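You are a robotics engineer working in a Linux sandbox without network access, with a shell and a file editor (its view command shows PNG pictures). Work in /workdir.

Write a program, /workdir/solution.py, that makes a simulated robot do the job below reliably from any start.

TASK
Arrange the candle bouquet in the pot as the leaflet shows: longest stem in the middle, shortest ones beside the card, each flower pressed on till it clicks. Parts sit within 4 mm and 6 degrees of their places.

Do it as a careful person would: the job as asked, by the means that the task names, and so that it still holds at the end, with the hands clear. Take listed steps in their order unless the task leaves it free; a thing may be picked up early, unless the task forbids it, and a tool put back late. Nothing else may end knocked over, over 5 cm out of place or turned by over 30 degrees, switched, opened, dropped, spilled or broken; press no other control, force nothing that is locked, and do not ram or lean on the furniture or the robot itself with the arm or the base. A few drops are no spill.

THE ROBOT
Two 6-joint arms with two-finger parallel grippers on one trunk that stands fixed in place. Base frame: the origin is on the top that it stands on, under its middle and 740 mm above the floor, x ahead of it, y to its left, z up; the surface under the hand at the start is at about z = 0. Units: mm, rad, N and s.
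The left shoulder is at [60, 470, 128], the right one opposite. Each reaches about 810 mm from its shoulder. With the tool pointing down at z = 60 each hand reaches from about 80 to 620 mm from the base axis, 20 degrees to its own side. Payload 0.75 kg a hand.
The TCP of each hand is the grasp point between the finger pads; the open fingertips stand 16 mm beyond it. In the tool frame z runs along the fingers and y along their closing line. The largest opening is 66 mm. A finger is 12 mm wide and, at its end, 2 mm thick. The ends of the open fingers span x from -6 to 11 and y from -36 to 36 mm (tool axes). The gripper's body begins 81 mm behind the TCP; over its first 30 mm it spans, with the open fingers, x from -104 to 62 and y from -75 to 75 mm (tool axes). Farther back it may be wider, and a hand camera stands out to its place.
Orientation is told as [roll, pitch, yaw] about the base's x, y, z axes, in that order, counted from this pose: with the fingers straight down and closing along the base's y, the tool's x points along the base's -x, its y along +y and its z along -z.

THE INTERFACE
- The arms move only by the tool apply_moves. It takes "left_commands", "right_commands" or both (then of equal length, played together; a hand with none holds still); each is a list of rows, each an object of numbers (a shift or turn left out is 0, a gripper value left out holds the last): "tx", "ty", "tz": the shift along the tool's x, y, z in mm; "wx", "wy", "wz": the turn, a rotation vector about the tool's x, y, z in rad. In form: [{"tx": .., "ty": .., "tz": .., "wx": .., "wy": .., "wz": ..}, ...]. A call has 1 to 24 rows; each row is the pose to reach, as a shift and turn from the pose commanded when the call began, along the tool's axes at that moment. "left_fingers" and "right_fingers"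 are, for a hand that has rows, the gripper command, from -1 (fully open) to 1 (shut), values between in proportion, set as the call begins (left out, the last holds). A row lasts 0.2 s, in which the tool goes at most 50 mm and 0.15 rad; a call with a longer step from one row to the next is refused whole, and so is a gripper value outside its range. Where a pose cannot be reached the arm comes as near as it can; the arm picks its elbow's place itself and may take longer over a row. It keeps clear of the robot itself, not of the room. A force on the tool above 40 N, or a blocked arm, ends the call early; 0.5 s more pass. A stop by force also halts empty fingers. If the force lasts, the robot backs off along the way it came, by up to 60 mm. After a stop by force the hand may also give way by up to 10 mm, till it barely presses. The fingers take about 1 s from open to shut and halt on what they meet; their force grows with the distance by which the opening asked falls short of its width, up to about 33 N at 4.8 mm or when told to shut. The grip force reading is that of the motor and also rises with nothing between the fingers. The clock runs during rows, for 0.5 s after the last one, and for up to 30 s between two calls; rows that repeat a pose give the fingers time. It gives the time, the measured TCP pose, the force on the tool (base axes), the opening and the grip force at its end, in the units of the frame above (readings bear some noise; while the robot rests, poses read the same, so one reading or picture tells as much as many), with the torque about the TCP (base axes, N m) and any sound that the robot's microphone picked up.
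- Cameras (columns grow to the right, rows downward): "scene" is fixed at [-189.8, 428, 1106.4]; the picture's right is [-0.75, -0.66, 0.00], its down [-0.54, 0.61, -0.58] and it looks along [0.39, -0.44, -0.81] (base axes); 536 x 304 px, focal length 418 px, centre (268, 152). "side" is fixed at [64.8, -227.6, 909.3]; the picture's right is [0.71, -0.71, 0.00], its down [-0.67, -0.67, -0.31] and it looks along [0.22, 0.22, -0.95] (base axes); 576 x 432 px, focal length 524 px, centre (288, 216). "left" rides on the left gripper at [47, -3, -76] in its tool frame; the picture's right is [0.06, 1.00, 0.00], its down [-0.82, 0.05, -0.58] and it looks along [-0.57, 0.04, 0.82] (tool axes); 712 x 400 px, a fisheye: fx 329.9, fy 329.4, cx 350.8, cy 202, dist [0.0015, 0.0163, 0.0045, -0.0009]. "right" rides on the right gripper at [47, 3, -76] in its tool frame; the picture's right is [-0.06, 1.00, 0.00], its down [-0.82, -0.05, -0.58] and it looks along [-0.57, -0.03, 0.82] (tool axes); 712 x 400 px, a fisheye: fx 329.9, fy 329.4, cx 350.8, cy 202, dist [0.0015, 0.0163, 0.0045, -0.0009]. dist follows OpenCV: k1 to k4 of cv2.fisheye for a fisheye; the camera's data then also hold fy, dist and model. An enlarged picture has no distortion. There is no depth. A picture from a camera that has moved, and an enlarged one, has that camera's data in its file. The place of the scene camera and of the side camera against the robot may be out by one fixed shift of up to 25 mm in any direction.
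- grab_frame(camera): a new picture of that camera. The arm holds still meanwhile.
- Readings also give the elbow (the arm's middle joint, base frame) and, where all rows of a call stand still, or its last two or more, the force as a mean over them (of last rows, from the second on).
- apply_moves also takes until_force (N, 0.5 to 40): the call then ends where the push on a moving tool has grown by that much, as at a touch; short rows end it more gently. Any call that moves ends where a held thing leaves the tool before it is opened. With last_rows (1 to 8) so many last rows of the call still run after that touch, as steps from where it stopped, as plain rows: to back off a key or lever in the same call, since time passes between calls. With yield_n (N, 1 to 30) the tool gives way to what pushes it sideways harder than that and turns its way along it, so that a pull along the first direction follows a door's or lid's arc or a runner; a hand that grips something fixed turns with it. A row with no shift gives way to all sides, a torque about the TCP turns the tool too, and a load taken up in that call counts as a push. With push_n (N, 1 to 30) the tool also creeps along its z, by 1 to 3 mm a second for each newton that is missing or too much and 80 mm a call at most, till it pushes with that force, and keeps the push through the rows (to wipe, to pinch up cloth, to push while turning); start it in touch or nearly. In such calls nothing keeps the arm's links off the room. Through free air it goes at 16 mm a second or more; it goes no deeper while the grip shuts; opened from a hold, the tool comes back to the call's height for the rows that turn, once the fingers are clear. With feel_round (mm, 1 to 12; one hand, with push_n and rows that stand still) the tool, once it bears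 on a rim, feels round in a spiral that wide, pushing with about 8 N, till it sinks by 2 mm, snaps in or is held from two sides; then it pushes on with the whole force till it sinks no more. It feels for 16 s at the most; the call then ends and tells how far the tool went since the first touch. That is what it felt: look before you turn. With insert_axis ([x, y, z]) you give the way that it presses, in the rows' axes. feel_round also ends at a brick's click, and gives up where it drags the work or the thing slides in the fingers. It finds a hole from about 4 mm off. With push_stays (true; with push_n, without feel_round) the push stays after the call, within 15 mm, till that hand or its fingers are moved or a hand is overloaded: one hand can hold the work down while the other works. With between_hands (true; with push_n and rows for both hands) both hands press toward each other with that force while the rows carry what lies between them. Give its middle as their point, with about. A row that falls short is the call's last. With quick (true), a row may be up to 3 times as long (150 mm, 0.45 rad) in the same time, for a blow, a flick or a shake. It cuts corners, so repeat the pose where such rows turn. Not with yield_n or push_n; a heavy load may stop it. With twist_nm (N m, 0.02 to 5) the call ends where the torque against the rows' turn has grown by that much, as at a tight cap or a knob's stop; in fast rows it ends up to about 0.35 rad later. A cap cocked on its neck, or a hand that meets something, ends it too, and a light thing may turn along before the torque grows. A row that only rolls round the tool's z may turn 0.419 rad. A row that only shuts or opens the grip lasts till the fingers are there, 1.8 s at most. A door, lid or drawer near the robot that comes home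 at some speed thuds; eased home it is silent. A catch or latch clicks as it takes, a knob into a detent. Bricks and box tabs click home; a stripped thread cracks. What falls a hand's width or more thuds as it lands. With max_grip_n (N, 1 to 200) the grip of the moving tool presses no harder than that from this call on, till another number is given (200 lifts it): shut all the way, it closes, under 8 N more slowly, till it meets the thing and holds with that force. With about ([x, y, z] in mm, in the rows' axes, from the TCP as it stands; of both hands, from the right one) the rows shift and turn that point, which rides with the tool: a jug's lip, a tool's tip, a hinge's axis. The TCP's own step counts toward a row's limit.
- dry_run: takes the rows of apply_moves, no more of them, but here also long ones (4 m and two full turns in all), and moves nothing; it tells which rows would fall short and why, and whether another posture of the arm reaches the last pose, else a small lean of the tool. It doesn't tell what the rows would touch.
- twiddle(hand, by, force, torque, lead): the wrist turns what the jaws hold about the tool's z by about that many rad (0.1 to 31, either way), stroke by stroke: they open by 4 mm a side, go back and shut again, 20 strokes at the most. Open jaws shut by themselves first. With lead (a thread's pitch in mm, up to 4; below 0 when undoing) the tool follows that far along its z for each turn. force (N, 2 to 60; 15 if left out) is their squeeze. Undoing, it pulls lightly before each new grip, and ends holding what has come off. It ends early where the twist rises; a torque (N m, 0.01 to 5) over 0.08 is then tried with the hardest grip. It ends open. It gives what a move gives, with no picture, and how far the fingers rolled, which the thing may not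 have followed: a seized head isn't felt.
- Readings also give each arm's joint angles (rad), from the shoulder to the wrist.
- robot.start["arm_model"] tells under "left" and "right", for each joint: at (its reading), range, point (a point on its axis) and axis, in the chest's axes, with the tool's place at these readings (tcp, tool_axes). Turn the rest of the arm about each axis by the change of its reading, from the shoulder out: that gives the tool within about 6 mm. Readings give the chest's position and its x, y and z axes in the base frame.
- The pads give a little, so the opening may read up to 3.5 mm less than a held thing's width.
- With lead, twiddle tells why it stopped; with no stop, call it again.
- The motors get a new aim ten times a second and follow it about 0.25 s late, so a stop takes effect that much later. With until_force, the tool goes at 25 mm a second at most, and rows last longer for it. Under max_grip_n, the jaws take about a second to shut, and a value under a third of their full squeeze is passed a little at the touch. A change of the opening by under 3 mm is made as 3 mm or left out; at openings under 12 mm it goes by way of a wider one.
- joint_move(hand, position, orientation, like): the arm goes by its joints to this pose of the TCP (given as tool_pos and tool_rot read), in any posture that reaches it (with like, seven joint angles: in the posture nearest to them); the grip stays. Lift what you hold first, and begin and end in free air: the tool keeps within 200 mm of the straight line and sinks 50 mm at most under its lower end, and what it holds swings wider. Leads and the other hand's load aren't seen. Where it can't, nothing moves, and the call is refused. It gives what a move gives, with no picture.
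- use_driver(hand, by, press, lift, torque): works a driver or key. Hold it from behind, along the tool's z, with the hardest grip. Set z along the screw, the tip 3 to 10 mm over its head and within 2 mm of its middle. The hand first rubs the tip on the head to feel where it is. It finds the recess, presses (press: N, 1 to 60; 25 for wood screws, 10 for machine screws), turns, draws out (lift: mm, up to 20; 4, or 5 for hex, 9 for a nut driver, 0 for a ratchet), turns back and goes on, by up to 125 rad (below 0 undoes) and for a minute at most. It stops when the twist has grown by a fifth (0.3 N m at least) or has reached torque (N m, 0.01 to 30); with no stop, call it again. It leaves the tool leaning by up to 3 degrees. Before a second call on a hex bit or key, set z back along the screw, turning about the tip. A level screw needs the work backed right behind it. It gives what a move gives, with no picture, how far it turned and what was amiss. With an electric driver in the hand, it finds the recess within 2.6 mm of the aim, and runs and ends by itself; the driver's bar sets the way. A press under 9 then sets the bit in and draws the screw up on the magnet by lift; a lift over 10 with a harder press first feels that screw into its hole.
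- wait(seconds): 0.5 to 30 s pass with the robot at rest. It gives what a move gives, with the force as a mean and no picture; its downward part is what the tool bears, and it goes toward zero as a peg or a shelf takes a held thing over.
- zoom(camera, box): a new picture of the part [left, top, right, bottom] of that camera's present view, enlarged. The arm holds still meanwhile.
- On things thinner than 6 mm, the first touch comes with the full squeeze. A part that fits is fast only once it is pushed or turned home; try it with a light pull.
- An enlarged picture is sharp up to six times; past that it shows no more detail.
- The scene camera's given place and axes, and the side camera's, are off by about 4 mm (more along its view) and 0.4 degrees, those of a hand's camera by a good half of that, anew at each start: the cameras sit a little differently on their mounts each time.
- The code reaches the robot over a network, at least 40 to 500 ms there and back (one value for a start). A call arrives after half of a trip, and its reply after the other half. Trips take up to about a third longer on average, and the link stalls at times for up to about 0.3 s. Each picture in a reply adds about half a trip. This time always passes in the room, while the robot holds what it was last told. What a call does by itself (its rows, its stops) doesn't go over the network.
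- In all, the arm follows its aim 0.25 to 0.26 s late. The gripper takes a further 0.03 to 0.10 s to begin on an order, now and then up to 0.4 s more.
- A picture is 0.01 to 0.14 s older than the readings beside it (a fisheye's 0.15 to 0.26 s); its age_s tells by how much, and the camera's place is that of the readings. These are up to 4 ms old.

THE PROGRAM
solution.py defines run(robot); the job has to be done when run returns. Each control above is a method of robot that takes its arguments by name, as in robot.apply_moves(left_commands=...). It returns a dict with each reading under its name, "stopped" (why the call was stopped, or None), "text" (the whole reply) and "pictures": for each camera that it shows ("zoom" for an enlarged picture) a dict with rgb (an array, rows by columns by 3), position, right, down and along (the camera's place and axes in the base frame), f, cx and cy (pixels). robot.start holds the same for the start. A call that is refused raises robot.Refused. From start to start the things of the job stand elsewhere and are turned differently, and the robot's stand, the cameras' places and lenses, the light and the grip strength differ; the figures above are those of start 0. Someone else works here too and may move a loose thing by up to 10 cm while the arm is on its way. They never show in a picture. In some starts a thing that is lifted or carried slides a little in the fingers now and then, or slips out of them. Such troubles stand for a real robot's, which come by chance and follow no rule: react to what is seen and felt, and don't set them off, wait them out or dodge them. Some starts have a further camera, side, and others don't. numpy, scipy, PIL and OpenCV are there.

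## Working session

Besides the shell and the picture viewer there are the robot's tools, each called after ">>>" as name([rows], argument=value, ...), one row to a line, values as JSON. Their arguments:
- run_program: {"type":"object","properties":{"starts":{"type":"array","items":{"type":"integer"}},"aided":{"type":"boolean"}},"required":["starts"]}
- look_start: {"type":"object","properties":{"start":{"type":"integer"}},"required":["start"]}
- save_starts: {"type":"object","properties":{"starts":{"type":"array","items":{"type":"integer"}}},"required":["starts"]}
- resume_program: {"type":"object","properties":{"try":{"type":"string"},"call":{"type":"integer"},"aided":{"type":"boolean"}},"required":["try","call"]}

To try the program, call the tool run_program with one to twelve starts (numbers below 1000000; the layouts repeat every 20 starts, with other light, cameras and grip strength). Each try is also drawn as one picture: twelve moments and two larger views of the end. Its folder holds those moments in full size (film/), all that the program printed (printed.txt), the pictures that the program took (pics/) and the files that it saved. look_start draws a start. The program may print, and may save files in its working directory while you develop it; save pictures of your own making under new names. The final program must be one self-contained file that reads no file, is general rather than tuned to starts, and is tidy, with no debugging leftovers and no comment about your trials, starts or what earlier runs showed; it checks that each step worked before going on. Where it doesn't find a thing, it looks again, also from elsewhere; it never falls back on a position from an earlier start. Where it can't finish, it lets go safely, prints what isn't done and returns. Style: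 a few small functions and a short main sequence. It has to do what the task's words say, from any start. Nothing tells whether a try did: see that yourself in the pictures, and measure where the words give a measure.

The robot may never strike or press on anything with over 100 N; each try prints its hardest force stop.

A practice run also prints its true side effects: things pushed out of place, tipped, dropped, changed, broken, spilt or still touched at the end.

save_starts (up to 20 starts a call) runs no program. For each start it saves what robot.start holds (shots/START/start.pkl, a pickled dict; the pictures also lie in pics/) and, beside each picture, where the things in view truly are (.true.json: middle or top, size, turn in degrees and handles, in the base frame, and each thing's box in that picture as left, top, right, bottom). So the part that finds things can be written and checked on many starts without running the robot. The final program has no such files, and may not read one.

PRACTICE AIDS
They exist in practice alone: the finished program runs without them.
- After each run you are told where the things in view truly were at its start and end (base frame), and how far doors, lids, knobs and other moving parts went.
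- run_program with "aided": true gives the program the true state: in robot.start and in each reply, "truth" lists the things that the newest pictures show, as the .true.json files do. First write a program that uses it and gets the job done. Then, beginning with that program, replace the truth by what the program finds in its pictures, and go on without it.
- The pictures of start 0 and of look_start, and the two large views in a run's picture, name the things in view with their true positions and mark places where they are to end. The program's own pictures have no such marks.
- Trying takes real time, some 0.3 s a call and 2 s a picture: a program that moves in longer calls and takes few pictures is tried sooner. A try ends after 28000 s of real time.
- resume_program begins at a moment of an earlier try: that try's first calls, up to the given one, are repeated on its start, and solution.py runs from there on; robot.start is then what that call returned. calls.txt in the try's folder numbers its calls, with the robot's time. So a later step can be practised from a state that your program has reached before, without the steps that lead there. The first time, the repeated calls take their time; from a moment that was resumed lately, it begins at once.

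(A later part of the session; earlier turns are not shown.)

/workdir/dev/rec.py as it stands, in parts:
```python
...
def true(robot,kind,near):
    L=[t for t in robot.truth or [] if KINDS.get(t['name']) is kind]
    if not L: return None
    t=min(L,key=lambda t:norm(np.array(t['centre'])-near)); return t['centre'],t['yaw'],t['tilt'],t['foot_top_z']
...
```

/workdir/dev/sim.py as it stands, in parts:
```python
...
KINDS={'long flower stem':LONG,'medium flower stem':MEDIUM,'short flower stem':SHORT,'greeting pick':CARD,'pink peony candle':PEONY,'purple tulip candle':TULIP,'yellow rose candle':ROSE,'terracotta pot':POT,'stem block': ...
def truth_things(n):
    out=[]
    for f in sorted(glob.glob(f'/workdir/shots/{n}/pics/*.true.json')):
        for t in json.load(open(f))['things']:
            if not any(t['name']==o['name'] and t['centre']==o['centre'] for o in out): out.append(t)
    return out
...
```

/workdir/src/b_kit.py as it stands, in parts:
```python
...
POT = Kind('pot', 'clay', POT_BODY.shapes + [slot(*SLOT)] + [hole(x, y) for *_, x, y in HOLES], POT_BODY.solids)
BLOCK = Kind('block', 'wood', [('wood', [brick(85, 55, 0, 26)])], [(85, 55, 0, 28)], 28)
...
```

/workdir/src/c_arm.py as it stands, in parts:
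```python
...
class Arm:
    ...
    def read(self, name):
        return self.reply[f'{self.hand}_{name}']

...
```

```bash
cd /workdir && cat src/f_see.py src/g_pot.py src/h_survey.py
```

```text
# ---------------------------------------------------------------- seeing

# From which hue to which (degrees), and how strong.
COLOURS = {'clay': (14, 31.3, .6), 'wood': (31.3, 42.5, .45), 'yellow': (41, 68, .8), 'green': (70, 150, .4),
           'purple': (-130, -55, .3), 'pink': (-52, 16, .36), 'print': (-20, 22, .3), 'stick': (29, 42, .5),
           'leaf': (58, 150, .25)}


def tones(rgb):
    """Two colour differences and the brightness, all as logarithms."""
    r, g, b = np.moveaxis(np.log(cv2.GaussianBlur(rgb.astype(np.float32), (0, 0), .8) + 6), -1, 0)
    return np.dstack([r - (g + b) / 2, .866 * (g - b), np.maximum(np.maximum(r, g), b)])


def table_tone(rgb):
    tone = tones(rgb).reshape(-1, 3)
    grey = tone[(norm(tone[:, :2], axis=1) < .25) & (tone[:, 2] > np.percentile(tone[:, 2], 90) - .8)]
    return np.median(grey, 0)


def ramp(x, low, high):
    return np.clip((x - low) / (high - low), 0, 1)


def likeness(tone, colour):
    """How much these tones, taken against the table's, look like the colour."""
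    strength, light = np.hypot(tone[..., 0], tone[..., 1]), tone[..., 2]
    if colour == 'hole':
        return -light / .6
    if colour == 'dark':
        return ramp(light, -.55, -.7) * (1 - likeness(tone, 'green'))
    if colour == 'white':
        return np.maximum(ramp(strength, .45, .3) * np.clip(1.2 + 1.5 * light, 0, 2), likeness(tone, 'print'))
    hue, (low, high, usual) = np.degrees(np.arctan2(tone[..., 1], tone[..., 0])), COLOURS[colour]
    shade = np.clip(.6 - 1.5 * light, 0, 1.4) if colour == 'stick' else 1
    return ramp(np.minimum(hue - low, high - hue), -1.5, 1.5) * ramp(strength / usual, .2, .9) * shade


def pixels(camera, x, y, z):
    """Where points, given in the camera's axes, are in its picture."""
    if camera.get('model') == 'fisheye':
        off = np.hypot(x, y) + 1e-9
        angle = np.arctan2(off, z)
        z = off / (angle * np.polyval([*camera['dist'][::-1], 1], angle * angle) + 1e-9)
    return np.stack([camera['cx'] + camera['f'] * x / z, camera['cy'] + camera.get('fy', camera['f']) * y / z], -1)


class View:
    """A picture from a hand camera: the whole frame, or enlarged round some points."""

    def __init__(self, arm, points=None, border=25):
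        self.arm, self.q = arm, arm.q
        if points is None:
            self.camera = arm.robot.grab_frame(camera=arm.hand)['pictures'][arm.hand]
        else:
            spots = pixels(arm.camera, *carry(inv(arm.eye(self.q)), points).T)
            size = np.array(arm.camera['rgb'].shape[1::-1])
            half = np.clip(np.ptp(spots, axis=0).max() / 2 + border, 50, 195)
            centre = np.clip((spots.min(0) + spots.max(0)) / 2, half, size - half)
            box = np.r_[centre - half, centre + half].astype(int).tolist()
            self.camera = arm.robot.zoom(camera=arm.hand, box=box)['pictures']['zoom']
        rgb = self.camera.pop('rgb')
        if arm.white is None:
            arm.white = table_tone(rgb)
        self.tone = (tones(rgb) - arm.white).astype(np.float32)
        self.offset = inv(arm.reading() @ arm.mount) @ lens(self.camera)
        self.place()

    def place(self):
        self.pose = self.arm.eye(self.q) @ self.offset

    def project(self, points):
        return pixels(self.camera, *np.moveaxis(carry(inv(self.pose), points), -1, 0))

    def shows(self, spots):
        return ((spots > 2) & (spots < np.array(self.tone.shape[1::-1]) - 3)).all(-1)

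    def sample(self, spots):
        spots = spots.astype(np.float32)
        return cv2.remap(self.tone, spots[..., 0], spots[..., 1], cv2.INTER_LINEAR, borderMode=cv2.BORDER_REPLICATE)


def outline(view, pose, pieces, is_hole):
    """Points on the outline of convex pieces, or of a hole through them, with their normals in the picture."""
    hulls = []
    for piece in pieces:
        piece = carry(pose, piece)
        ring = piece[cv2.convexHull(view.project(piece).astype(np.float32), returnPoints=False)[:, 0]]
        corners = view.project(ring)
        sides = np.roll(corners, -1, 0) - corners
        arc = np.r_[0, np.cumsum(norm(sides, axis=1))]
        marks = np.linspace(0, arc[-1], int(np.clip(arc[-1] / 10, 16, 120)), endpoint=False)
        points = np.stack([np.interp(marks, arc, np.r_[v, v[0]]) for v in ring.T], 1)
        normals = unit(sides[:, ::-1] * [1, -1])
        hulls.append((points, normals[np.searchsorted(arc, marks, 'right') - 1], normals, (normals * corners).sum(1)))
    kept = []
    for hull in hulls:
        spots, keep = view.project(hull[0]), np.ones(len(hull[0]), bool)
        for other in hulls:
            if other is not hull:
                outside = (spots @ other[2].T - other[3]).max(1)
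                keep &= outside < 0 if is_hole else outside > 2
        kept.append(np.c_[hull[0], hull[1]][keep & view.shows(spots)])
    return np.split(np.vstack(kept), [3], 1)


def edges(view, pose, kind, reach):
    """Outline points, their normals in the picture, how far out the edge lies (nan: none) and whether a hand hides it."""
    found = []
    for colour, pieces in kind.shapes:
        points, normals = outline(view, pose, pieces, colour == 'hole')
        if not len(points):
            continue
        steps = np.arange(-26.5, 27) * reach / 20
        scale = view.camera['f'] / carry(inv(view.pose), points)[:, 2:]
        tone = view.sample(view.project(points)[:, None] + (steps * scale)[..., None] * normals[:, None])
        total = np.cumsum(likeness(tone, colour), 1)
        contrast = (2 * total[:, 6:47] - total[:, :41] - total[:, 12:53]) / 6
        if colour == 'hole':
            contrast *= likeness(tone, 'green').max(1, keepdims=True) < .5
        best = (contrast * (1 - .3 * np.linspace(-1, 1, 41) ** 2)).argmax(1)
        out = np.where(contrast.max(1) > .4, (best - 20) * reach / 20, np.nan)
        found.append(np.c_[points, normals, out, likeness(tone[:, 21:27], 'dark').mean(1) > .5])
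    return np.vstack(found + [np.zeros((0, 7))])


def fit(thing, views, spread, pivot=0, shake=.05, reaches=(8, 5, 3, 2, 1.5)):
    """The thing's pose that brings its outline onto the edges in the views, and the share that then matches.

    spread tells how far it may be off: sideways, up, in tilt and in turn, about the point pivot up its axis.
    shake tells how far each camera may be off, and the views are corrected by what is found.
    """
    centre = (thing.pose @ rise(pivot))[:3, 3]
    weight = 1 / np.r_[np.repeat(spread, [2, 1, 2, 1]), [shake] * 2 * len(views)] ** 2
    total, pose = np.zeros(len(weight)), thing.pose
    for reach in reaches:
        rows, gaps, shown = [], [], 0
        for i, view in enumerate(views):
            found = edges(view, pose, thing.kind, reach)
            shown += (np.isfinite(found[:, 5]) | (found[:, 6] == 0)).sum()
            points, normals, out = np.split(found[np.isfinite(found[:, 5]), :6], [3, 5], 1)
            local = carry(inv(view.pose), points)
            across = np.c_[normals, -(normals * local[:, :2]).sum(1) / local[:, 2]] @ view.pose[:3, :3].T
            rows.append(np.c_[across, np.cross(points - centre - total[:3], across), np.kron(np.eye(len(views))[i], normals)])
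            gaps.append(out[:, 0])
        rows, gaps, step = np.vstack(rows), np.concatenate(gaps), np.zeros(len(weight))
        for scale in (reach, reach / 2, reach / 4, reach / 4):
            trust = rows.T / (1 + ((gaps - rows @ step) / scale) ** 2) ** 2
            step = np.linalg.solve(trust @ rows + np.diag(weight), trust @ gaps - weight * total)
        total += step
        pose = shift(centre) @ twist(total[:6]) @ shift(-centre) @ thing.pose
        for view, nudge in zip(views, step[6:].reshape(-1, 2)):
            view.pose = view.pose @ shift(np.r_[-nudge, 0])
    return pose, np.exp(-(1.5 * (gaps - rows @ step) / reach) ** 2).sum() / max(shown, 30)


def sight(room, arm, eyes, points, things):
    """The share of the points that the arm's camera sees from each of the eyes."""
    other = room.other(arm)
    centres, radii = other.balls(other.q[None], other.read('finger_gap'))
    rays = points[:, None] + unit(eyes[:, None] - points)[:, :, None] * np.arange(6, 130, 6)[:, None]
    free = np.minimum.reduce([distance(thing, rays) - 2 for thing in things] + [rays[..., 2] + 3])
    square = (rays * rays).sum(-1)[..., None] + (centres[0] ** 2).sum(-1) - 2 * rays @ centres[0].T
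    return ((free > 0) & (square > radii ** 2).all(-1)).all(-1).mean(-1)


def turn_to(room, arm, points, slopes, known=(), things=(), closest=120, roll=.6):
    """Point the arm's camera at the points, from above by slopes (degrees) and across the known views."""
    middle, count = np.mean(points, 0), 3000
    closest = max(closest, 2.2 * norm(points - middle, axis=1).max())
    away = RANDOM.uniform(closest, closest + 120, count)
    eyes = shift(middle) @ spin(RANDOM.uniform(0, 2 * np.pi, count)) @ pitch(np.radians(90 + RANDOM.uniform(*slopes, count)))
    eyes = eyes @ rise(-away)
    tools = eyes @ spin(RANDOM.normal(0, roll, count)) @ pitch(RANDOM.uniform(.35, .5, count)) @ shift(-arm.mount[:3, 3])
    q = arm.solve(tools)
    alike = np.max([abs(eyes[:, :3, 2] @ unit(middle - pose[:3, 3])) for pose in known] + [np.zeros(count)], 0)
    cost = 2 * alike ** 2 + (away - closest) / 300 + .08 * norm(q - arm.q, axis=1)
    good = np.flatnonzero((slack(q) > .15) & (abs(q[:, 4]) > .3))
    good = good[room.safety(arm, q[good]) > 18]
    good = good[np.argsort(cost[good])[:150]]
    cost[good] -= 3 * sight(room, arm, eyes[good, :3, 3], points, things)
    for i in good[np.argsort(cost[good])[:6]]:
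        try:
            travel(room, arm, q[i])
        except Trouble:
            continue
        return arm.robot.wait(seconds=.5)
    raise Trouble(f'the {arm.hand} camera finds no place to look from')


# ---------------------------------------------------------------- finding the pot, and calibrating on it

SWEEP = {'left': [(230, 150), (380, 170), (330, 20)], 'right': [(380, -50), (330, -210), (140, -120)]}
TABLE = grid(np.arange(0, 541, 4), np.arange(-360, 361, 4), np.arange(2, 180, 4)).astype(np.float32)


def corners(thing):
    """Points round a thing, to aim a camera at."""
    return carry(thing.pose, np.vstack([lathe((max(half), z0), (max(half), z1))[::9] for *half, z0, z1 in thing.kind.solids]))


def sweep(room):
    """Whole frames of the table from above, from many sides."""
    views = []
    for arm in room.arms:
        park(room, room.other(arm))
        for x, y in SWEEP[arm.hand]:
            for slopes in (45, 60), (60, 85):
                turn_to(room, arm, np.array([[x, y, 40]]), slopes, [view.pose for view in views[-2:]], closest=270)
                views.append(View(arm))
    park(room, arm)
    return views


def fit_body(pose, view):
    return fit(Thing(POT_BODY, pose), [view], [30, 30, .05, .001], -30, reaches=(60, 40, 25, 15, 8, 5))


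def move_pot(room, pose):
    for thing in room.placed:
        thing.pose = pose @ inv(room.pot.pose) @ thing.pose
    room.pot = room.pot or Thing(POT, pose)
    room.pot.pose = pose


def find_pot(room, views):
    """The pot stands where most views show clay, turned so that its holes fall on dark spots."""
    points = TABLE[:, :, 13]
    votes = sum(likeness(view.sample(spots), 'clay') * view.shows(spots)
                for view in views for spots in [view.project(points)])
    votes = ndimage.gaussian_filter(votes, 8)
    pose, darkness = shift([*points.reshape(-1, 3)[votes.argmax(), :2], POT_TOP]), 0
    turns = spin(np.radians(np.arange(0, 360, 2)))
    for view in views:
        seen, match = fit_body(pose, view)
        light = view.sample(view.project(carry(seen @ turns, [[x, y, -1] for *_, x, y in HOLES + [SLOT]])))[..., 2]
        darkness = darkness + (np.median(light) - light).clip(0, .6).sum(1) * (match > .4)
    pose = pose @ turns[ndimage.gaussian_filter1d(darkness, 1.5, mode='wrap').argmax()]
    pot, match = best_fit([Thing(POT, pose)], views, [9, .01, 1e-4, .05], shake=2, reaches=(25, 12, 8, 6, 5))
    room.dbg=darkness,match
    if not darkness.any():
        raise Trouble('the pot is not to be seen')
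    move_pot(room, pot.pose)


def adjust(room, sightings):
    """Fit the pot's place and both arms' calibrations to all sightings of the pot."""
    def misfit(x):
        room.pot.pose = shift([*x[:2], POT_TOP]) @ spin(x[2])
        gaps = [x[3:]]
        for arm, values in zip(room.arms, x[3:].reshape(2, -1)):
            arm.calibration = values * SPREAD
            if sightings[arm]:
                q, seen = map(np.array, zip(*sightings[arm]))
                gaps += list(untwist(inv(room.pot.pose) @ arm.eye(q) @ seen) / np.repeat([.7, .0035], 3))
        return np.concatenate(gaps)

    start = np.r_[untwist(room.pot.pose)[[0, 1, 5]], np.ravel([arm.calibration / SPREAD for arm in room.arms])]
    misfit(least_squares(misfit, start, loss='soft_l1', f_scale=2, ftol=1e-4).x)


def calibrate(room, sightings, slopes, count):
    """Add count sightings of the pot for each arm."""
    for arm in room.arms:
        park(room, room.other(arm))
        wanted = len(sightings[arm]) + count
        for _ in range(3 * count):
            known = [arm.eye(q) for q, _ in sightings[arm]]
            turn_to(room, arm, corners(room.pot), slopes, known, room.things(but=room.pot), closest=150, roll=1.)
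            view = View(arm, corners(room.pot), 25 if known else 70)
            pose = sight_pot(room, view)
            if pose is not None:
                if not any(sightings.values()):
                    room.pot.pose = nearest_turn(room.pot.pose, pose)
                sightings[arm].append((view.q, view.offset @ inv(view.pose) @ pose))
                adjust(room, sightings)
            if len(sightings[arm]) == wanted:
                break
        else:
            raise Trouble(f'the {arm.hand} camera does not make out the pot')


# ---------------------------------------------------------------- finding the parts

def hulls(room, views):
    """For each colour, the cells over the table that most views show in it, placed things left out."""
    cells, colours = TABLE.reshape(-1, 3), ('leaf', 'pink', 'purple', 'yellow', 'wood', 'white')
    votes = np.zeros((len(cells), len(colours)), np.int8)
    for view in views:
        least = view.tone[..., 2] - norm(view.tone[..., :2], axis=-1)
        bright = (ndimage.white_tophat(least, 25) > .2) & (likeness(view.tone, 'white') > 1.3)
        masks = [likeness(view.tone, colour) > .6 for colour in colours[:-1]] + [bright]
        seen = np.dstack([cv2.dilate(mask.astype(np.uint8), np.ones((3, 3))) for mask in masks]) > 0
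        dark, clay = (likeness(view.tone, colour) > .5 for colour in ('dark', 'clay'))
        ballots = np.where(seen, 2, np.where(np.array([dark, dark | clay])[..., None], 0, -3)).astype(np.int8)
        for part in np.array_split(np.arange(len(cells)), 8):
            spots = view.project(cells[part])
            part, (u, v) = part[view.shows(spots)], spots[view.shows(spots)].round().astype(int).T
            votes[part] += ballots[(cells[part, 2] < POT_TOP).astype(int), v, u]
    found = {}
    for colour, count in zip(colours, votes.T):
        points = cells[count > 4].astype(float)
        for thing in [room.pot] + room.placed:
            points = points[distance(thing, points) > (2 if thing is room.pot else 10)]
        found[colour] = points
    return found


def clusters(points, least):
    """The groups of cells that nearly adjoin."""
    cells, mask = tuple(((points - TABLE[0, 0, 0]) / 4).round().astype(int).T), np.zeros(TABLE.shape[:3], bool)
    mask[cells] = True
    labels = ndimage.label(ndimage.binary_dilation(mask), np.ones((3, 3, 3)))[0][cells]
    return [points[labels == label] for label in np.flatnonzero(np.bincount(labels) >= least)]


def blobs(group):
    """The middles of the round heaps in a group of cells."""
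    while len(group) > 150:
        middle = group[np.argmax((cdist(group[::9], group) < 18).sum(1)) * 9]
        for _ in range(4):
            middle = group[norm(group - middle, axis=1) < 26].mean(0)
        yield middle
        group = group[norm(group - middle, axis=1) > 32]


def attitudes(kind, middle, count):
    """A flower standing there, or lying in any of count directions."""
    leans = [np.eye(4)] + [spin(2 * np.pi * i / count) @ pitch(np.pi / 2) for i in range(count)]
    return [Thing(kind, shift(middle) @ lean @ rise(-kind.length * .44)) for lean in leans]


def guesses(colour, group):
    """For each thing that may have given these cells, the poses that it may have."""
    middle, size = group.mean(0), np.ptp(group, axis=0)
    axis, level = (np.linalg.eigh(np.cov(group.T[:n]))[1][:, -1] for n in (3, 2))
    heading = spin(np.arctan2(level[1], level[0]))
    if colour == 'wood':
        return [[Thing(BLOCK, shift([*middle[:2], 0]) @ heading)]] * (len(group) > 3000)
    if colour == 'white':
        leans = [spin(angle, 1, 2) @ rise(-53) for angle in (0, 1.57, -1.57)]
        return [[Thing(CARD, shift(middle) @ heading @ lean) for lean in leans]] * int(28 < norm(size) < 90)
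    if colour == 'leaf':
        along, top = (group - middle) @ axis, group[:, 2].max()
        standing = size[2] > .6 * norm(size[:2])
        kind = min((LONG, MEDIUM, SHORT), key=lambda kind: abs(kind.length - (top - 2 if standing else np.ptp(along))))
        ends = [(middle + along.max() * axis, axis), (middle + along.min() * axis, -axis)]
        ends += [([*middle[:2], kind.length + 6], np.array([0, 0, 1]))] * int(standing)
        return [[Thing(kind, pointing(*end) @ rise(-kind.length)) for end in ends]]
    kind = next(kind for kind in KIT if kind.colour == colour)
    return [attitudes(kind, middle, 5) for middle in blobs(group)] if size.max() < 110 else []


def best_fit(things, views, *spread, **options):
    """The best of some guesses, fitted to the views, and its match."""
    poses, results = [view.pose for view in views], []
    for thing in things:
        pose, match = fit(thing, views, *spread, **options)
        results.append((Thing(thing.kind, pose), match))
        for view, pose in zip(views, poses):
            view.pose = pose
    return max(results, key=lambda result: result[1])


def find_parts(room, views):
    """Note the loose things; return the kinds that are missing."""
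    found = [best_fit(things, views, [5, 4, .04, .1], things[0].kind.length / 2, shake=1, reaches=(12, 8, 6, 5))
             for colour, points in hulls(room, views).items() for group in clusters(points, 15)
             for things in guesses(colour, group)]
    missing, room.loose = list(KIT), []
    for thing in room.placed + [arm.load for arm in room.arms if arm.load]:
        missing.remove(thing.kind)
    for thing, match in sorted(found, key=lambda result: -result[1] - (result[0].kind is BLOCK)):
        points = corners(thing)
        rests = min(points[:, 2].min(), *(distance(other, points).min() for other in room.things())) < 14
        alone = all(norm(thing.middle - other.middle) > 20 for other in room.loose if other.kind is not BLOCK)
        if match > .22 and thing.kind in missing and rests and alone:
            missing.remove(thing.kind)
            room.loose.append(thing)
    room.found=found
    return missing
```

```bash
cd /workdir && cat dev/rec.py dev/t1.py dev/t2.py dev/sim.py dev/ts.py dev/tul.py dev/mont.py; ls runs; ls shots | head -30
```

```text
# ---- development only
import pickle, os, json, time, sys
np.set_printoptions(suppress=True,linewidth=200,precision=1)
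LOG=open('log.txt','w')
def log(*a): print(*a,file=LOG,flush=True)
class Rec:
    def __init__(s,robot): s.r=robot; s.start=robot.start; s.Refused=robot.Refused; s.n=0; s.truth=robot.start.get('truth'); s.last=robot.start; s.calls=[]
    def __getattr__(s,name):
        def f(**kw):
            s.n+=1; r=getattr(s.r,name)(**kw); s.truth=r.get('truth',s.truth)
            if 'time_s' in r: s.last=r
            if r.get('stopped') or r.get('heard'): log('  #',s.n,name,r.get('stopped'),r.get('heard'))
            for p in r.get('pictures',{}).values(): s.rgb=p['rgb']
            return r
        return f
_init=View.__init__
def _view(s,arm,*a,**k):
    _init(s,arm,*a,**k); s.n=arm.robot.n; s.truth=arm.robot.truth
    os.makedirs('views',exist_ok=True); cv2.imwrite(f'views/{s.n:04d}.png',arm.robot.rgb[...,::-1],[cv2.IMWRITE_PNG_COMPRESSION,1])
    pickle.dump(dict(hand=arm.hand,q=s.q,camera=s.camera,offset=s.offset,pose=s.pose,white=arm.white,truth=s.truth,tool=arm.tool(),cal=arm.calibration),open(f'views/{s.n:04d}.pkl','wb'))
View.__init__=_view
KINDS={'long flower stem':LONG,'medium flower stem':MEDIUM,'short flower stem':SHORT,'greeting pick':CARD,'pink peony candle':PEONY,'purple tulip candle':TULIP,'yellow rose candle':ROSE,'terracotta pot':POT,'stem block':BLOCK}
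def as_thing(t):
    k=KINDS[t['name']]; c=np.array(t['centre']); y=np.radians(t['yaw'])
    if k is POT: return Thing(k,shift([c[0],c[1],75])@spin(y))
    if k is BLOCK: return Thing(k,shift([c[0],c[1],0])@spin(y+np.pi/2))
    if t['tilt']>45: return Thing(k,pointing(c,np.array([np.cos(y),np.sin(y),0]))@rise(-k.length/2))
    return Thing(k,shift(c)@spin(y)@rise(-k.length/2))
def true(robot,kind,near):
    L=[t for t in robot.truth or [] if KINDS.get(t['name']) is kind]
    if not L: return None
    t=min(L,key=lambda t:norm(np.array(t['centre'])-near)); return t['centre'],t['yaw'],t['tilt'],t['foot_top_z']
CAL3={'left':[-0.009, 0.00191, 0.00305, 0.02689, 0.00977, -0.00562, 4.47181, 3.61146, 2.41428, -0.00122, 0.0022, 0.59334, 0.17581, 0.08445, -0.00086, -0.00031, -0.00024],
'right':[0.0197, -0.001, 0.00422, -0.06911, -0.05174, -0.03063, -10.23534, 3.16924, 3.68913, 0.00749, 0.00175, -0.03921, 1.09014, 3.94686, -0.00711, 0.00262, 0.00101]}
def truth_room(robot):
    room=Room(robot); T=[as_thing(t) for t in robot.start['truth'] if t['name'] in KINDS]
    room.pot=[t for t in T if t.kind is POT][0]; room.loose=[t for t in T if t.kind is not POT]; room.unseen=-3
    room.far=max(t.middle[0]+t.kind.solids[0][0] for t in T)+10; room.left=max(t.middle[1] for t in T)+85
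    return room
def run(robot):
    robot=Rec(robot); room=truth_room(robot); L,R=room.arms
    for a in room.arms: a.calibration=np.array(CAL3[a.hand]); park(room,a); View(a)
    def ends(t): return carry(t.pose,[[0,0,0],[0,0,t.kind.length],[20,0,20],[-20,0,20],[0,20,20],[0,-20,20]])
    card=[t for t in room.loose if t.kind is CARD][0]; known=[]
    for sl in((15,30),(35,50),(35,50),(75,88)):
        turn_to(room,L,ends(card),sl,known[-1:],room.things(card)); v=View(L,ends(card)); known.append(v.pose); log(v.n,'card')
    # edge grip from the front, lift, show the back to the right hand
    G=card.pose@spin(np.pi/2)@holds([53],[55],[7])[0]; log(G)
    L.grip(56); travel(room,L,L.solve(G@rise(-40))); L.settle(G,-20*G[:3,2],tries=2); View(L,ends(card))
    L.grip(0); L.grip(0); log('gap',L.read('finger_gap'),L.read('gripper_force')); View(L,ends(card)); log(true(robot,CARD,card.middle))
    room.loose.remove(card); L.load=Thing(CARD,inv(L.tool())@card.pose); L.slide(rise(40)@L.tool(),6)
    goal=room.pot.pose@shift([*SLOT,0]); T=goal@inv(L.load.pose)
    travel(room,L,L.solve(rise(30)@T)); P=carry(goal,[[0,0,0],[0,0,95]])
    turn_to(room,R,P,(15,30),[shift(goal[:3,3]+[0,-100,0])@np.eye(4)],room.things()); View(R,P)
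    turn_to(room,R,P,(20,35),[L.eye(L.q)],room.things()); View(R,P)
    L.settle(rise(5)@T,[0,0,20]); P=carry(goal,[[0,0,-5],[0,0,70]]); View(R,P); View(L,P); log(true(robot,CARD,goal[:3,3]))
    L.lower(rise(-30)@T,8); log(L.tool()[:3,3]-T[:3,3],L.read('force')); View(R,P); log(true(robot,CARD,goal[:3,3]))
    L.grip(56); View(R,P); log(true(robot,CARD,goal[:3,3]))
    L.slide(L.tool()@rise(-50)); View(L,P)
    View(R,P)
    for k in range(3):
        turn_to(room,R,P,(20,60),known[-2:],room.things()); v=View(R,P); known.append(v.pose)
        if k==0: park(room,L)
def run(robot):
    robot=Rec(robot); room=Room(robot); t0=time.process_time()
    views=sweep(room); log('sweep',[v.n for v in views],robot.last['time_s'],time.process_time()-t0)
    place_pot(room,views); log('pot',room.pot.pose[:3,3],true(robot,POT,0))
    S={a:[] for a in room.arms}
    _sp=sight_pot
    def sp(room,view):
        p=_sp(room,view); log(view.n,view.arm.hand,view.pose[:3,3],None if p is None else untwist(inv(room.pot.pose)@p)*[1,1,1,57,57,57]); return p
    globals()['sight_pot']=sp
    try: calibrate(room,S,(35,80),6)
    except Trouble as e: log(e)
    log('pot',untwist(room.pot.pose)*[1,1,1,57.3,57.3,57.3],true(robot,POT,0),robot.last['time_s'],time.process_time()-t0)
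    pickle.dump(dict(cal={a.hand:a.calibration for a in room.arms},pot=room.pot.pose,sweep=[v.n for v in views],S={a.hand:S[a] for a in S}),open('state.pkl','wb'))
    T=[]
    for v in views: T+=[t for t in v.truth if not any(t['name']==o['name'] and t['centre']==o['centre'] for o in T)]
    room.loose=[as_thing(t) for t in T if t['name'] in KINDS and KINDS[t['name']] is not POT]; room.unseen=-3
    room.far=max(t.middle[0]+t.kind.solids[0][0] for t in room.things())+10; room.left=max(t.middle[1] for t in room.things())+85
    try: calibrate(room,S,(15,40),3)
    except Trouble as e: log(e)
    log('pot',untwist(room.pot.pose)*[1,1,1,57.3,57.3,57.3],true(robot,POT,0),robot.last['time_s'],time.process_time()-t0)
    pickle.dump(dict(cal={a.hand:a.calibration for a in room.arms},pot=room.pot.pose,sweep=[v.n for v in views],S={a.hand:S[a] for a in S}),open('state2.pkl','wb'))
    for t in room.loose:
        if t.kind in (TULIP,CARD) or t is [u for u in room.loose if u.kind is MEDIUM][0]:
            arm=room.arms[int(t.middle[1]<0)]; park(room,room.other(arm)); known=[]
            for sl in((20,40),(20,40),(40,60)):
                turn_to(room,arm,corners(t),sl,known,room.things(t)); v=View(arm,corners(t)); known.append(v.pose); log(v.n,t.kind.name,true(robot,t.kind,t.middle))
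import glob,json,pickle,time,sys
exec(''.join(open(f).read() for f in sorted(glob.glob('/workdir/src/*.py'))))
np.set_printoptions(suppress=True,linewidth=200,precision=1)
KINDS={'long flower stem':LONG,'medium flower stem':MEDIUM,'short flower stem':SHORT,'greeting pick':CARD,'pink peony candle':PEONY,'purple tulip candle':TULIP,'yellow rose candle':ROSE,'terracotta pot':POT,'stem block':BLOCK}
def truth_things(n):
    out=[]
    for f in sorted(glob.glob(f'/workdir/shots/{n}/pics/*.true.json')):
        for t in json.load(open(f))['things']:
            if not any(t['name']==o['name'] and t['centre']==o['centre'] for o in out): out.append(t)
    return out
def as_thing(t):
    k=KINDS[t['name']]; c=np.array(t['centre']); y=np.radians(t['yaw'])
    if k is POT: return Thing(k,shift([c[0],c[1],75])@spin(y))
    if k is BLOCK: return Thing(k,shift([c[0],c[1],0])@spin(y+np.pi/2))
    if t['tilt']>45: return Thing(k,pointing(c,np.array([np.cos(y),np.sin(y),0]))@rise(-k.length/2))
    return Thing(k,shift(c)@spin(y)@rise(-k.length/2))
def make_room(n):
    rob=Fake(n); room=Room(rob)
    T=[as_thing(t) for t in truth_things(n) if t['name'] in KINDS]
    room.pot=[t for t in T if t.kind is POT][0]; room.loose=[t for t in T if t.kind is not POT]; room.unseen=-3
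    room.far=max(t.middle[0]+t.kind.solids[0][0] for t in T)+10; room.left=max(t.middle[1] for t in T)+85
    return room
def load_view(run,n):
    d=pickle.load(open(f'/workdir/runs/{run}/views/{n:04d}.pkl','rb')); v=View.__new__(View); v.__dict__.update(d); v.n=n
    v.rgb=cv2.imread(f'/workdir/runs/{run}/views/{n:04d}.png')[...,::-1]; v.tone=(tones(v.rgb)-d['white']).astype(np.float32); return v
def overlay(v,kind,pose,reach=2,im=None):
    im=v.rgb[...,::-1].copy() if im is None else im; f=edges(v,pose,kind,reach); uv=v.project(f[:,:3]); sc=v.camera['f']/carry(inv(v.pose),f[:,:3])[:,2]
    for p,r,s in zip(uv,f,sc):
        cv2.circle(im,tuple(np.round(p).astype(int)),2,(0,255,0) if np.isfinite(r[5]) else (255,0,0) if r[6] else (0,0,255),-1)
        if np.isfinite(r[5]): cv2.line(im,tuple(np.round(p).astype(int)),tuple(np.round(p+r[3:5]*r[5]*s).astype(int)),(0,255,255),1)
    return im
def sheet(ims,cols,w,out='/tmp/m.png'):
    ims=[cv2.resize(i[::-1,::-1],(w,w*i.shape[0]//i.shape[1]),interpolation=cv2.INTER_AREA) for i in ims]; h=max(i.shape[0] for i in ims); ims=[np.pad(i,((0,h-i.shape[0]),(0,0),(0,0))) for i in ims]
    while len(ims)%cols: ims.append(ims[0]*0)
    cv2.imwrite(out,np.vstack([np.hstack(ims[i:i+cols]) for i in range(0,len(ims),cols)]))
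def true_thing(v,kind,near):
    L=[t for t in v.truth if KINDS.get(t['name']) is kind]
    return as_thing(min(L,key=lambda t:norm(np.array(t['centre'])-near))) if L else None

class Fake:
    class Refused(Exception): pass
    def __init__(s,n): s.start=pickle.load(open(f'/workdir/shots/{n}/start.pkl','rb')); s.r=dict(s.start); s.r['stopped']=None; s.moves=0; s.cmd={}
    def put(s,h,q):
        s.cmd[h]=q; q=q+SAG; T=links(SIDES[h],q)[2]; s.r=dict(s.r); s.r[h+'_tool_pos']=T[:3,3]; s.r[h+'_tool_rot']=Rotation.from_matrix(T[:3,:3]@DOWNWARD).as_euler('xyz'); s.r[h+'_joint angles']=np.insert(q,2,0); s.moves+=1; return s.r
    def joint_move(s,hand,position,orientation,like): return s.put(hand,np.delete(like,2))
    def wait(s,seconds): return s.r
    def apply_moves(s,**kw):
        for h in SIDES:
            if h+'_commands' in kw:
                r=kw[h+'_commands'][-1]; q=s.cmd[h]; s.r=dict(s.r); s.r[h+'_finger_gap']=33*(1-kw[h+'_fingers'])
                return s.put(h,joints(SIDES[h],links(SIDES[h],q)[2]@twist([r[k] for k in('tx','ty','tz','wx','wy','wz')]),q))
def load_sweep(run,st,state='state2.pkl'):
    S=pickle.load(open(f'/workdir/runs/{run}/{state}','rb')); room=Room(Fake(st%20)); A={a.hand:a for a in room.arms}
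    for h,a in A.items(): a.calibration=S['cal'][h]
    V=[load_view(run,n) for n in S['sweep']]
    for v in V:
        a=A[v.hand]; c=a.calibration; a.calibration=v.cal; fix=inv(a.eye(v.q)@v.offset)@v.pose; a.calibration=c   # the mount of that start
        v.pose=a.eye(v.q)@v.offset@fix
    room.pot=Thing(POT,S['pot']); return room,V
def plot_hulls(H,room):
    im=np.full((760,560+200,3),90,np.uint8); C=dict(green=(0,200,0),pink=(200,150,255),purple=(255,80,150),yellow=(0,220,255),wood=(60,110,160),white=(255,255,255))
    for c in ('wood','green','pink','purple','yellow','white'):
        for x,y,z in H[c]: cv2.rectangle(im,(int(x)-1,int(380-y)-1),(int(x)+2,int(380-y)+2),C[c],-1); cv2.rectangle(im,(int(560+z)-1,int(380-y)-1),(int(560+z)+2,int(380-y)+2),C[c],-1)
    cv2.circle(im,(int(room.pot.pose[0,3]),int(380-room.pot.pose[1,3])),62,(0,80,255),1); return im
exec(open('/workdir/dev/sim.py').read())
def report(room,st):
    T=[as_thing(t) for t in truth_things(st%20) if t['name'] in KINDS]; off=room.pot.middle-[t for t in T if t.kind is POT][0].middle
    out=[]
    for f,m in room.found:
        t=min((t for t in T if t.kind is f.kind),key=lambda t:norm(t.middle-f.middle)); e=norm(f.middle-t.middle-off)
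        if f in room.loose or m>.2: out.append(f"{'*' if f in room.loose else ''}{f.kind.name[:5]} {m:.2f} e{e:.0f} "+(f"a{np.degrees(np.arccos(min(1,f.pose[:3,2]@t.pose[:3,2]))):.0f}" if e<30 else f"{f.middle.round()}"))
    print('  ',' | '.join(out))
exec(open('/workdir/dev/sim.py').read())
groups=[]
for run in ['012_start3']+[f'014_start{s}' for s in (0,4,7,11,15)]:
    G={}
    for l in open(f'/workdir/runs/{run}/log.txt'):
        w=l.split()
        if len(w)>1 and w[1]=='tulip' and ', 90, ' in l: G.setdefault(l[l.index('(['):],[]).append(int(w[0]))
    groups+=[(run,eval(k),v) for k,v in G.items()]
import cv2,numpy as np,sys
def mont(files,out,cols=2,w=None,rot=False):
    ims=[cv2.imread(f) for f in files]
    if rot: ims=[i[::-1,::-1].copy() for i in ims]
    w=w or max(i.shape[1] for i in ims)
    ims=[cv2.resize(i,(w,int(i.shape[0]*w/i.shape[1])),interpolation=cv2.INTER_CUBIC if w>i.shape[1] else cv2.INTER_AREA) for i in ims]
    h=max(i.shape[0] for i in ims)
    ims=[np.pad(i,((0,h-i.shape[0]),(0,0),(0,0))) for i in ims]
    for i,f in zip(ims,files): cv2.putText(i,f.split('/')[-1][:-4],(4,16),0,0.5,(0,0,255),1)
    while len(ims)%cols: ims.append(ims[0]*0)
    cv2.imwrite(out,np.vstack([np.hstack(ims[i:i+cols]) for i in range(0,len(ims),cols)]))
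if __name__=='__main__':
    a=sys.argv[1:]
    rot='-r' in a
    if rot: a.remove('-r')
    mont(a[2:],'/tmp/m.png',int(a[0]),int(a[1]) or None,rot)
002_start3
003_start3
004_start3
005_start3
005_start5
006_start3
007_start3
008_start3
009_start3
010_start3
011_start3
012_start3
013_start3
014_start0
014_start11
014_start15
014_start18
014_start4
014_start7
0
1
10
11
12
13
14
15
16
17
18
19
2
3
4
5
6
7
8
9
```

View /workdir/start0/pics/000_scene.png

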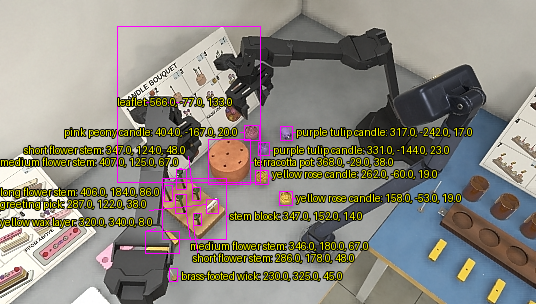

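View /workdir/start0/pics/000_side.png

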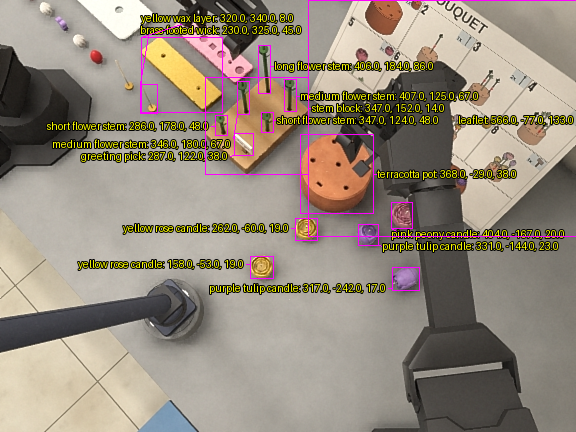

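```bash
cd /workdir && cat > /tmp/lay.py <<'E'
exec(open('/workdir/dev/sim.py').read())
for n in range(20):
    T=[t for t in truth_things(n) if t['name'] in KINDS]
    s=''
    for t in sorted(T,key=lambda t:t['name'][::-1]):
        k=KINDS[t['name']]; c=t['centre']
        s+=f" {k.name[:2]}({c[0]:.0f},{c[1]:.0f}"+(f",y{t['yaw']:.0f}" if k in(POT,BLOCK) else '')+(f",L{t['yaw']:.0f}" if t['tilt']>45 else '')+')'
    print(n,s)
E
python3 /tmp/lay.py; python3 - <<'E'
import json
print(json.load(open('/workdir/shots/0/pics/000_side.true.json'))['things'][:2])
E
```

```text
0  ro(262,-60) ro(158,-53) tu(331,-144) tu(317,-242,L-21) pe(404,-167) gr(287,122) bl(347,152,y-89) lo(406,184) me(407,125) me(346,180) sh(347,124) sh(286,178) po(368,-29,y-88)
1  ro(152,-79) ro(287,-253) tu(402,-134,L75) tu(336,-150,L-34) pe(464,-58) gr(181,171) bl(247,179,y-107) lo(313,191) me(296,135) me(255,206) sh(239,153) sh(198,224) po(315,-18,y-176)
2  ro(172,-59) ro(324,-257) tu(321,-122,L-49) tu(359,-191,L172) pe(433,-97) gr(276,164) bl(334,197,y-86) lo(392,231) me(396,173) me(332,225) sh(336,169) sh(272,220) po(368,17,y-88)
3  ro(157,-96) ro(71,-99) tu(227,-81,L168) tu(261,-229,L69) pe(359,-159) gr(197,98) bl(243,146,y-69) lo(288,196) me(309,142) me(233,172) sh(253,120) sh(177,150) po(355,-20,y-87)
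4  ro(224,-137) ro(40,-100) tu(230,17,L158) tu(302,-117,L-98) pe(363,-189) gr(215,158) bl(272,191,y-85) lo(329,227) me(334,169) me(270,219) sh(275,163) sh(210,213) po(393,26,y-2)
5  ro(391,-152) ro(160,-56) tu(383,-79,L169) tu(295,-217,L3) pe(475,-108) gr(264,182) bl(329,195,y-105) lo(395,209) me(380,152) me(336,222) sh(322,167) sh(278,237) po(385,36,y-87)
6  ro(93,-88) ro(107,-148) tu(353,-179,L106) tu(269,-164,L105) pe(430,-152) gr(297,142) bl(362,154,y-105) lo(428,167) me(413,111) me(370,181) sh(355,127) sh(312,196) po(297,-27,y-97)
7  ro(147,-121) ro(175,-202) tu(211,-109) tu(373,-233,L80) pe(387,-156) gr(308,128) bl(366,161,y-86) lo(424,195) me(428,137) me(364,189) sh(368,133) sh(304,184) po(345,-12,y-87)
8  ro(153,53) ro(122,-108) tu(273,-51,L-136) tu(321,-154,L93) pe(376,-60) gr(331,200) bl(391,229,y-90) lo(451,259) me(451,201) me(391,257) sh(391,201) sh(331,256) po(278,66,y-99)
9  ro(173,69) ro(61,-76) tu(331,-77,L100) tu(259,-179,L17) pe(417,-71) gr(308,213) bl(360,254,y-77) lo(412,296) me(425,239) me(354,281) sh(366,226) sh(296,268) po(335,64,y-130)
10  ro(227,-80) ro(159,-118) tu(302,-107) tu(240,-149,L-68) pe(427,-95) gr(280,162) bl(335,199,y-81) lo(390,239) me(399,181) me(331,227) sh(340,171) sh(271,217) po(320,39,y-88)
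11  ro(205,-59) ro(124,-105) tu(320,-68) tu(238,-161,L-65) pe(412,-53) gr(235,197) bl(285,240,y-74) lo(334,286) me(351,230) me(277,267) sh(293,213) sh(220,251) po(307,71,y75)
12  ro(225,77) ro(146,-119) tu(155,41,L-57) tu(291,-207,L164) pe(311,-98) gr(278,243) bl(338,270,y-91) lo(398,300) me(398,241) me(338,298) sh(338,242) sh(278,299) po(338,74,y-95)
13  ro(177,-148) ro(158,-261) tu(253,-222) tu(410,-306,L-173) pe(402,-177) gr(254,33) bl(309,70,y-81) lo(364,109) me(373,51) me(305,98) sh(313,42) sh(246,89) po(293,-82,y-85)
14  ro(140,-129) ro(282,-286) tu(210,-76,L-13) tu(282,-156,L-154) pe(409,-165) gr(216,121) bl(280,139,y-99) lo(344,159) me(334,101) me(284,166) sh(275,111) sh(225,176) po(328,-31,y-74)
15  ro(272,-152) ro(169,-232) tu(396,-118) tu(354,-208,L162) pe(480,-142) gr(186,12) bl(243,46,y-84) lo(299,83) me(306,25) me(240,74) sh(246,18) sh(180,68) po(448,10,y97)
16  ro(214,-96) ro(108,-156) tu(215,-35) tu(306,-147,L130) pe(425,-172) gr(201,98) bl(252,140,y-76) lo(303,184) me(317,127) me(246,167) sh(259,113) sh(187,153) po(379,-23,y-78)
17  ro(300,-97) ro(270,-266) tu(219,-27) tu(395,-209,L70) pe(487,-42) gr(312,153) bl(368,187,y-84) lo(424,224) me(431,166) me(365,215) sh(371,159) sh(306,208) po(337,21,y-71)
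18  ro(236,-92) ro(309,-222) tu(332,-138,L-36) tu(394,-210,L-54) pe(409,-107) gr(352,133) bl(412,161,y-90) lo(472,191) me(472,132) me(412,189) sh(412,133) sh(352,189) po(389,21,y-2)
19  ro(184,-129) ro(323,-270) tu(273,-172) tu(421,-214,L127) pe(444,-76) gr(330,102) bl(384,140,y-80) lo(438,181) me(448,124) me(379,168) sh(389,113) sh(320,157) po(310,-22,y-76)
[{'name': 'terracotta pot', 'centre': [368.0, -29.0, 38.0], 'size': [124.0, 124.0, 75.0], 'yaw': -88.0, 'tilt': 0, 'foot_top_z': [0.0, 75.0], 'box': [300, 134, 373, 213]}, {'name': 'long flower stem', 'centre': [406.0, 184.0, 86.0], 'size': [29.0, 16.0, 160.0], 'yaw': -89.0, 'tilt': 2, 'foot_top_z': [6.0, 166.0], 'box': [258, 45, 270, 93]}]
```

```bash
cd /workdir && grep -n "def sight_pot" -A22 solution.py; cat runs/014_start7/log.txt | cut -c1-150 | head -40; ls runs/014_start7; sed -n 1,12p runs/013_start3/calls.txt | cut -c1-200; python3 -c "
import pickle;d=pickle.load(open('/workdir/shots/0/start.pkl','rb'));print([k for k in d]);print({k:(v.shape if k=='rgb' else v) for k,v in d['pictures']['scene'].items()})"
```

```text
709:def sight_pot(room, view):
710-    """The pot's pose as this one view has it, or None."""
711-    pose, _ = fit(Thing(POT_BODY, room.pot.pose), [view], [30, 30, .05, 0.01], -30, reaches=(60, 40, 25, 15, 8, 5, 3))
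712-    turns = pose @ spin(np.radians(np.arange(0, 360, 3)))
713-    holes = carry(turns, [[x, y, -1] for *_, x, y in HOLES + [SLOT]])
714-    light = cv2.blur(view.sample(view.project(holes.reshape(-1, 3)).reshape(len(turns), -1, 2))[..., 2], (1, 3))
715-    pose, match = fit(Thing(POT, turns[light.clip(-.7, 0).sum(1).argmin()]), [view], [9, 9, .1, .1], reaches=(6, 4, 3, 2, 1.5))
716-    return pose if match > .6 else None
717-
718-
719-def adjust(room, sightings):
720-    """Fit the pot's place and both arms' calibrations to all sightings of the pot."""
721-    def misfit(x):
722-        room.pot.pose = shift([*x[:2], POT_TOP]) @ spin(x[2])
723-        gaps = [x[3:]]
724-        for arm, values in zip(room.arms, x[3:].reshape(2, -1)):
725-            arm.calibration = values * SPREAD
726-            if sightings[arm]:
727-                q, seen = map(np.array, zip(*sightings[arm]))
728-                gaps += list(untwist(inv(room.pot.pose) @ arm.eye(q) @ seen) / np.repeat([.7, .0035], 3))
729-        return np.concatenate(gaps)
730-
731-    start = np.r_[untwist(room.pot.pose)[[0, 1, 5]], np.ravel([arm.calibration / SPREAD for arm in room.arms])]
sweep [4, 8, 11, 14, 18, 22, 26, 30, 33, 36, 39, 43] 53.3 1.5602495209999998
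pot [356.   8.  75.] ([345.0, -12.0, 38.0], -87.0, 0, [0.0, 75.0])
the left camera finds no place to look from
pot [356.   8.  75.   0.   0.   0.] ([345.0, -12.0, 38.0], -87.0, 0, [0.0, 75.0]) 53.3 1.6827646140000003
48 left [281.5 135.3 167.5] [-16.4 -15.6 -11.5   4.5   1.9 -89.9]
52 left [ 188.4 -109.3  112.5] [ 0.4  0.6 -3.3 -0.5 -0.1  0.4]
56 left [489.9  44.  168.8] [-1.3  1.1 -0.6  0.2  0.8 -0.4]
60 right [ 362.2 -161.8  152.8] [-18.7   9.8   2.3  -0.2   1.3  -2.7]
64 right [189.2  31.5 138.4] [ 7.2  5.2  1.3 -0.4  0.3 -0.8]
68 right [498.1 -63.2 120.2] [ 2.7 -2.5 -2.3  0.2 -0.4  0.2]
pot [342.3 -17.   75.    0.    0.  -87.5] ([345.0, -12.0, 38.0], -87.0, 0, [0.0, 75.0]) 90.7 3.8267729569999998
72 medium stem ([428.0, 137.0, 67.0], -86.0, 0, [6.0, 128.0])
76 medium stem ([428.0, 137.0, 67.0], -86.0, 0, [6.0, 128.0])
80 medium stem ([428.0, 137.0, 67.0], -86.0, 0, [6.0, 128.0])
84 greeting pick ([308.0, 128.0, 38.0], -86.0, 0, [6.0, 70.0])
88 greeting pick ([308.0, 128.0, 38.0], -86.0, 0, [6.0, 70.0])
92 greeting pick ([308.0, 128.0, 38.0], -86.0, 0, [6.0, 70.0])
98 tulip ([245.0, -153.0, 23.0], -79.0, 0, [0.0, 45.0])
102 tulip ([245.0, -153.0, 23.0], -79.0, 0, [0.0, 45.0])
106 tulip ([282.0, -150.0, 23.0], -72.0, 0, [0.0, 45.0])
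110 tulip ([373.0, -233.0, 17.0], 80.0, 90, [0.0, 34.0])
114 tulip ([373.0, -233.0, 17.0], 80.0, 90, [0.0, 34.0])
118 tulip ([373.0, -233.0, 17.0], 80.0, 90, [0.0, 34.0])
calls.txt
film
film.png
log.txt
pics
printed.txt
solution.py
state.pkl
state2.pkl
views
1 1.5 s joint_move
2 1.6 s grab_frame
3 3.1 s joint_move
4 3.2 s grab_frame
5 6.0 s joint_move
6 6.9 s joint_move
7 8.0 s wait
8 8.1 s zoom
9 9.5 s joint_move
10 11.6 s joint_move
11 12.7 s wait
12 12.7 s zoom
['stopped', 'text', 'time_s', 'left_tool_pos', 'left_tool_rot', 'left_force', 'left_ft_torque', 'left_finger_gap', 'left_gripper_force', 'left_joint angles', 'left_elbow', 'right_tool_pos', 'right_tool_rot', 'right_force', 'right_ft_torque', 'right_finger_gap', 'right_gripper_force', 'right_joint angles', 'right_elbow', 'chest position', 'chest axes', 'pictures', 'arm_model']
{'position': array([-189.8,  428. , 1106.4]), 'right': array([-0.7481, -0.6636,  0.    ]), 'down': array([-0.5396,  0.6084, -0.5819]), 'along': array([ 0.3861, -0.4353, -0.8132]), 'f': 417.6, 'cx': 268.0, 'cy': 152.0, 'age_s': 0.039, 'rgb': (304, 536, 3)}
```

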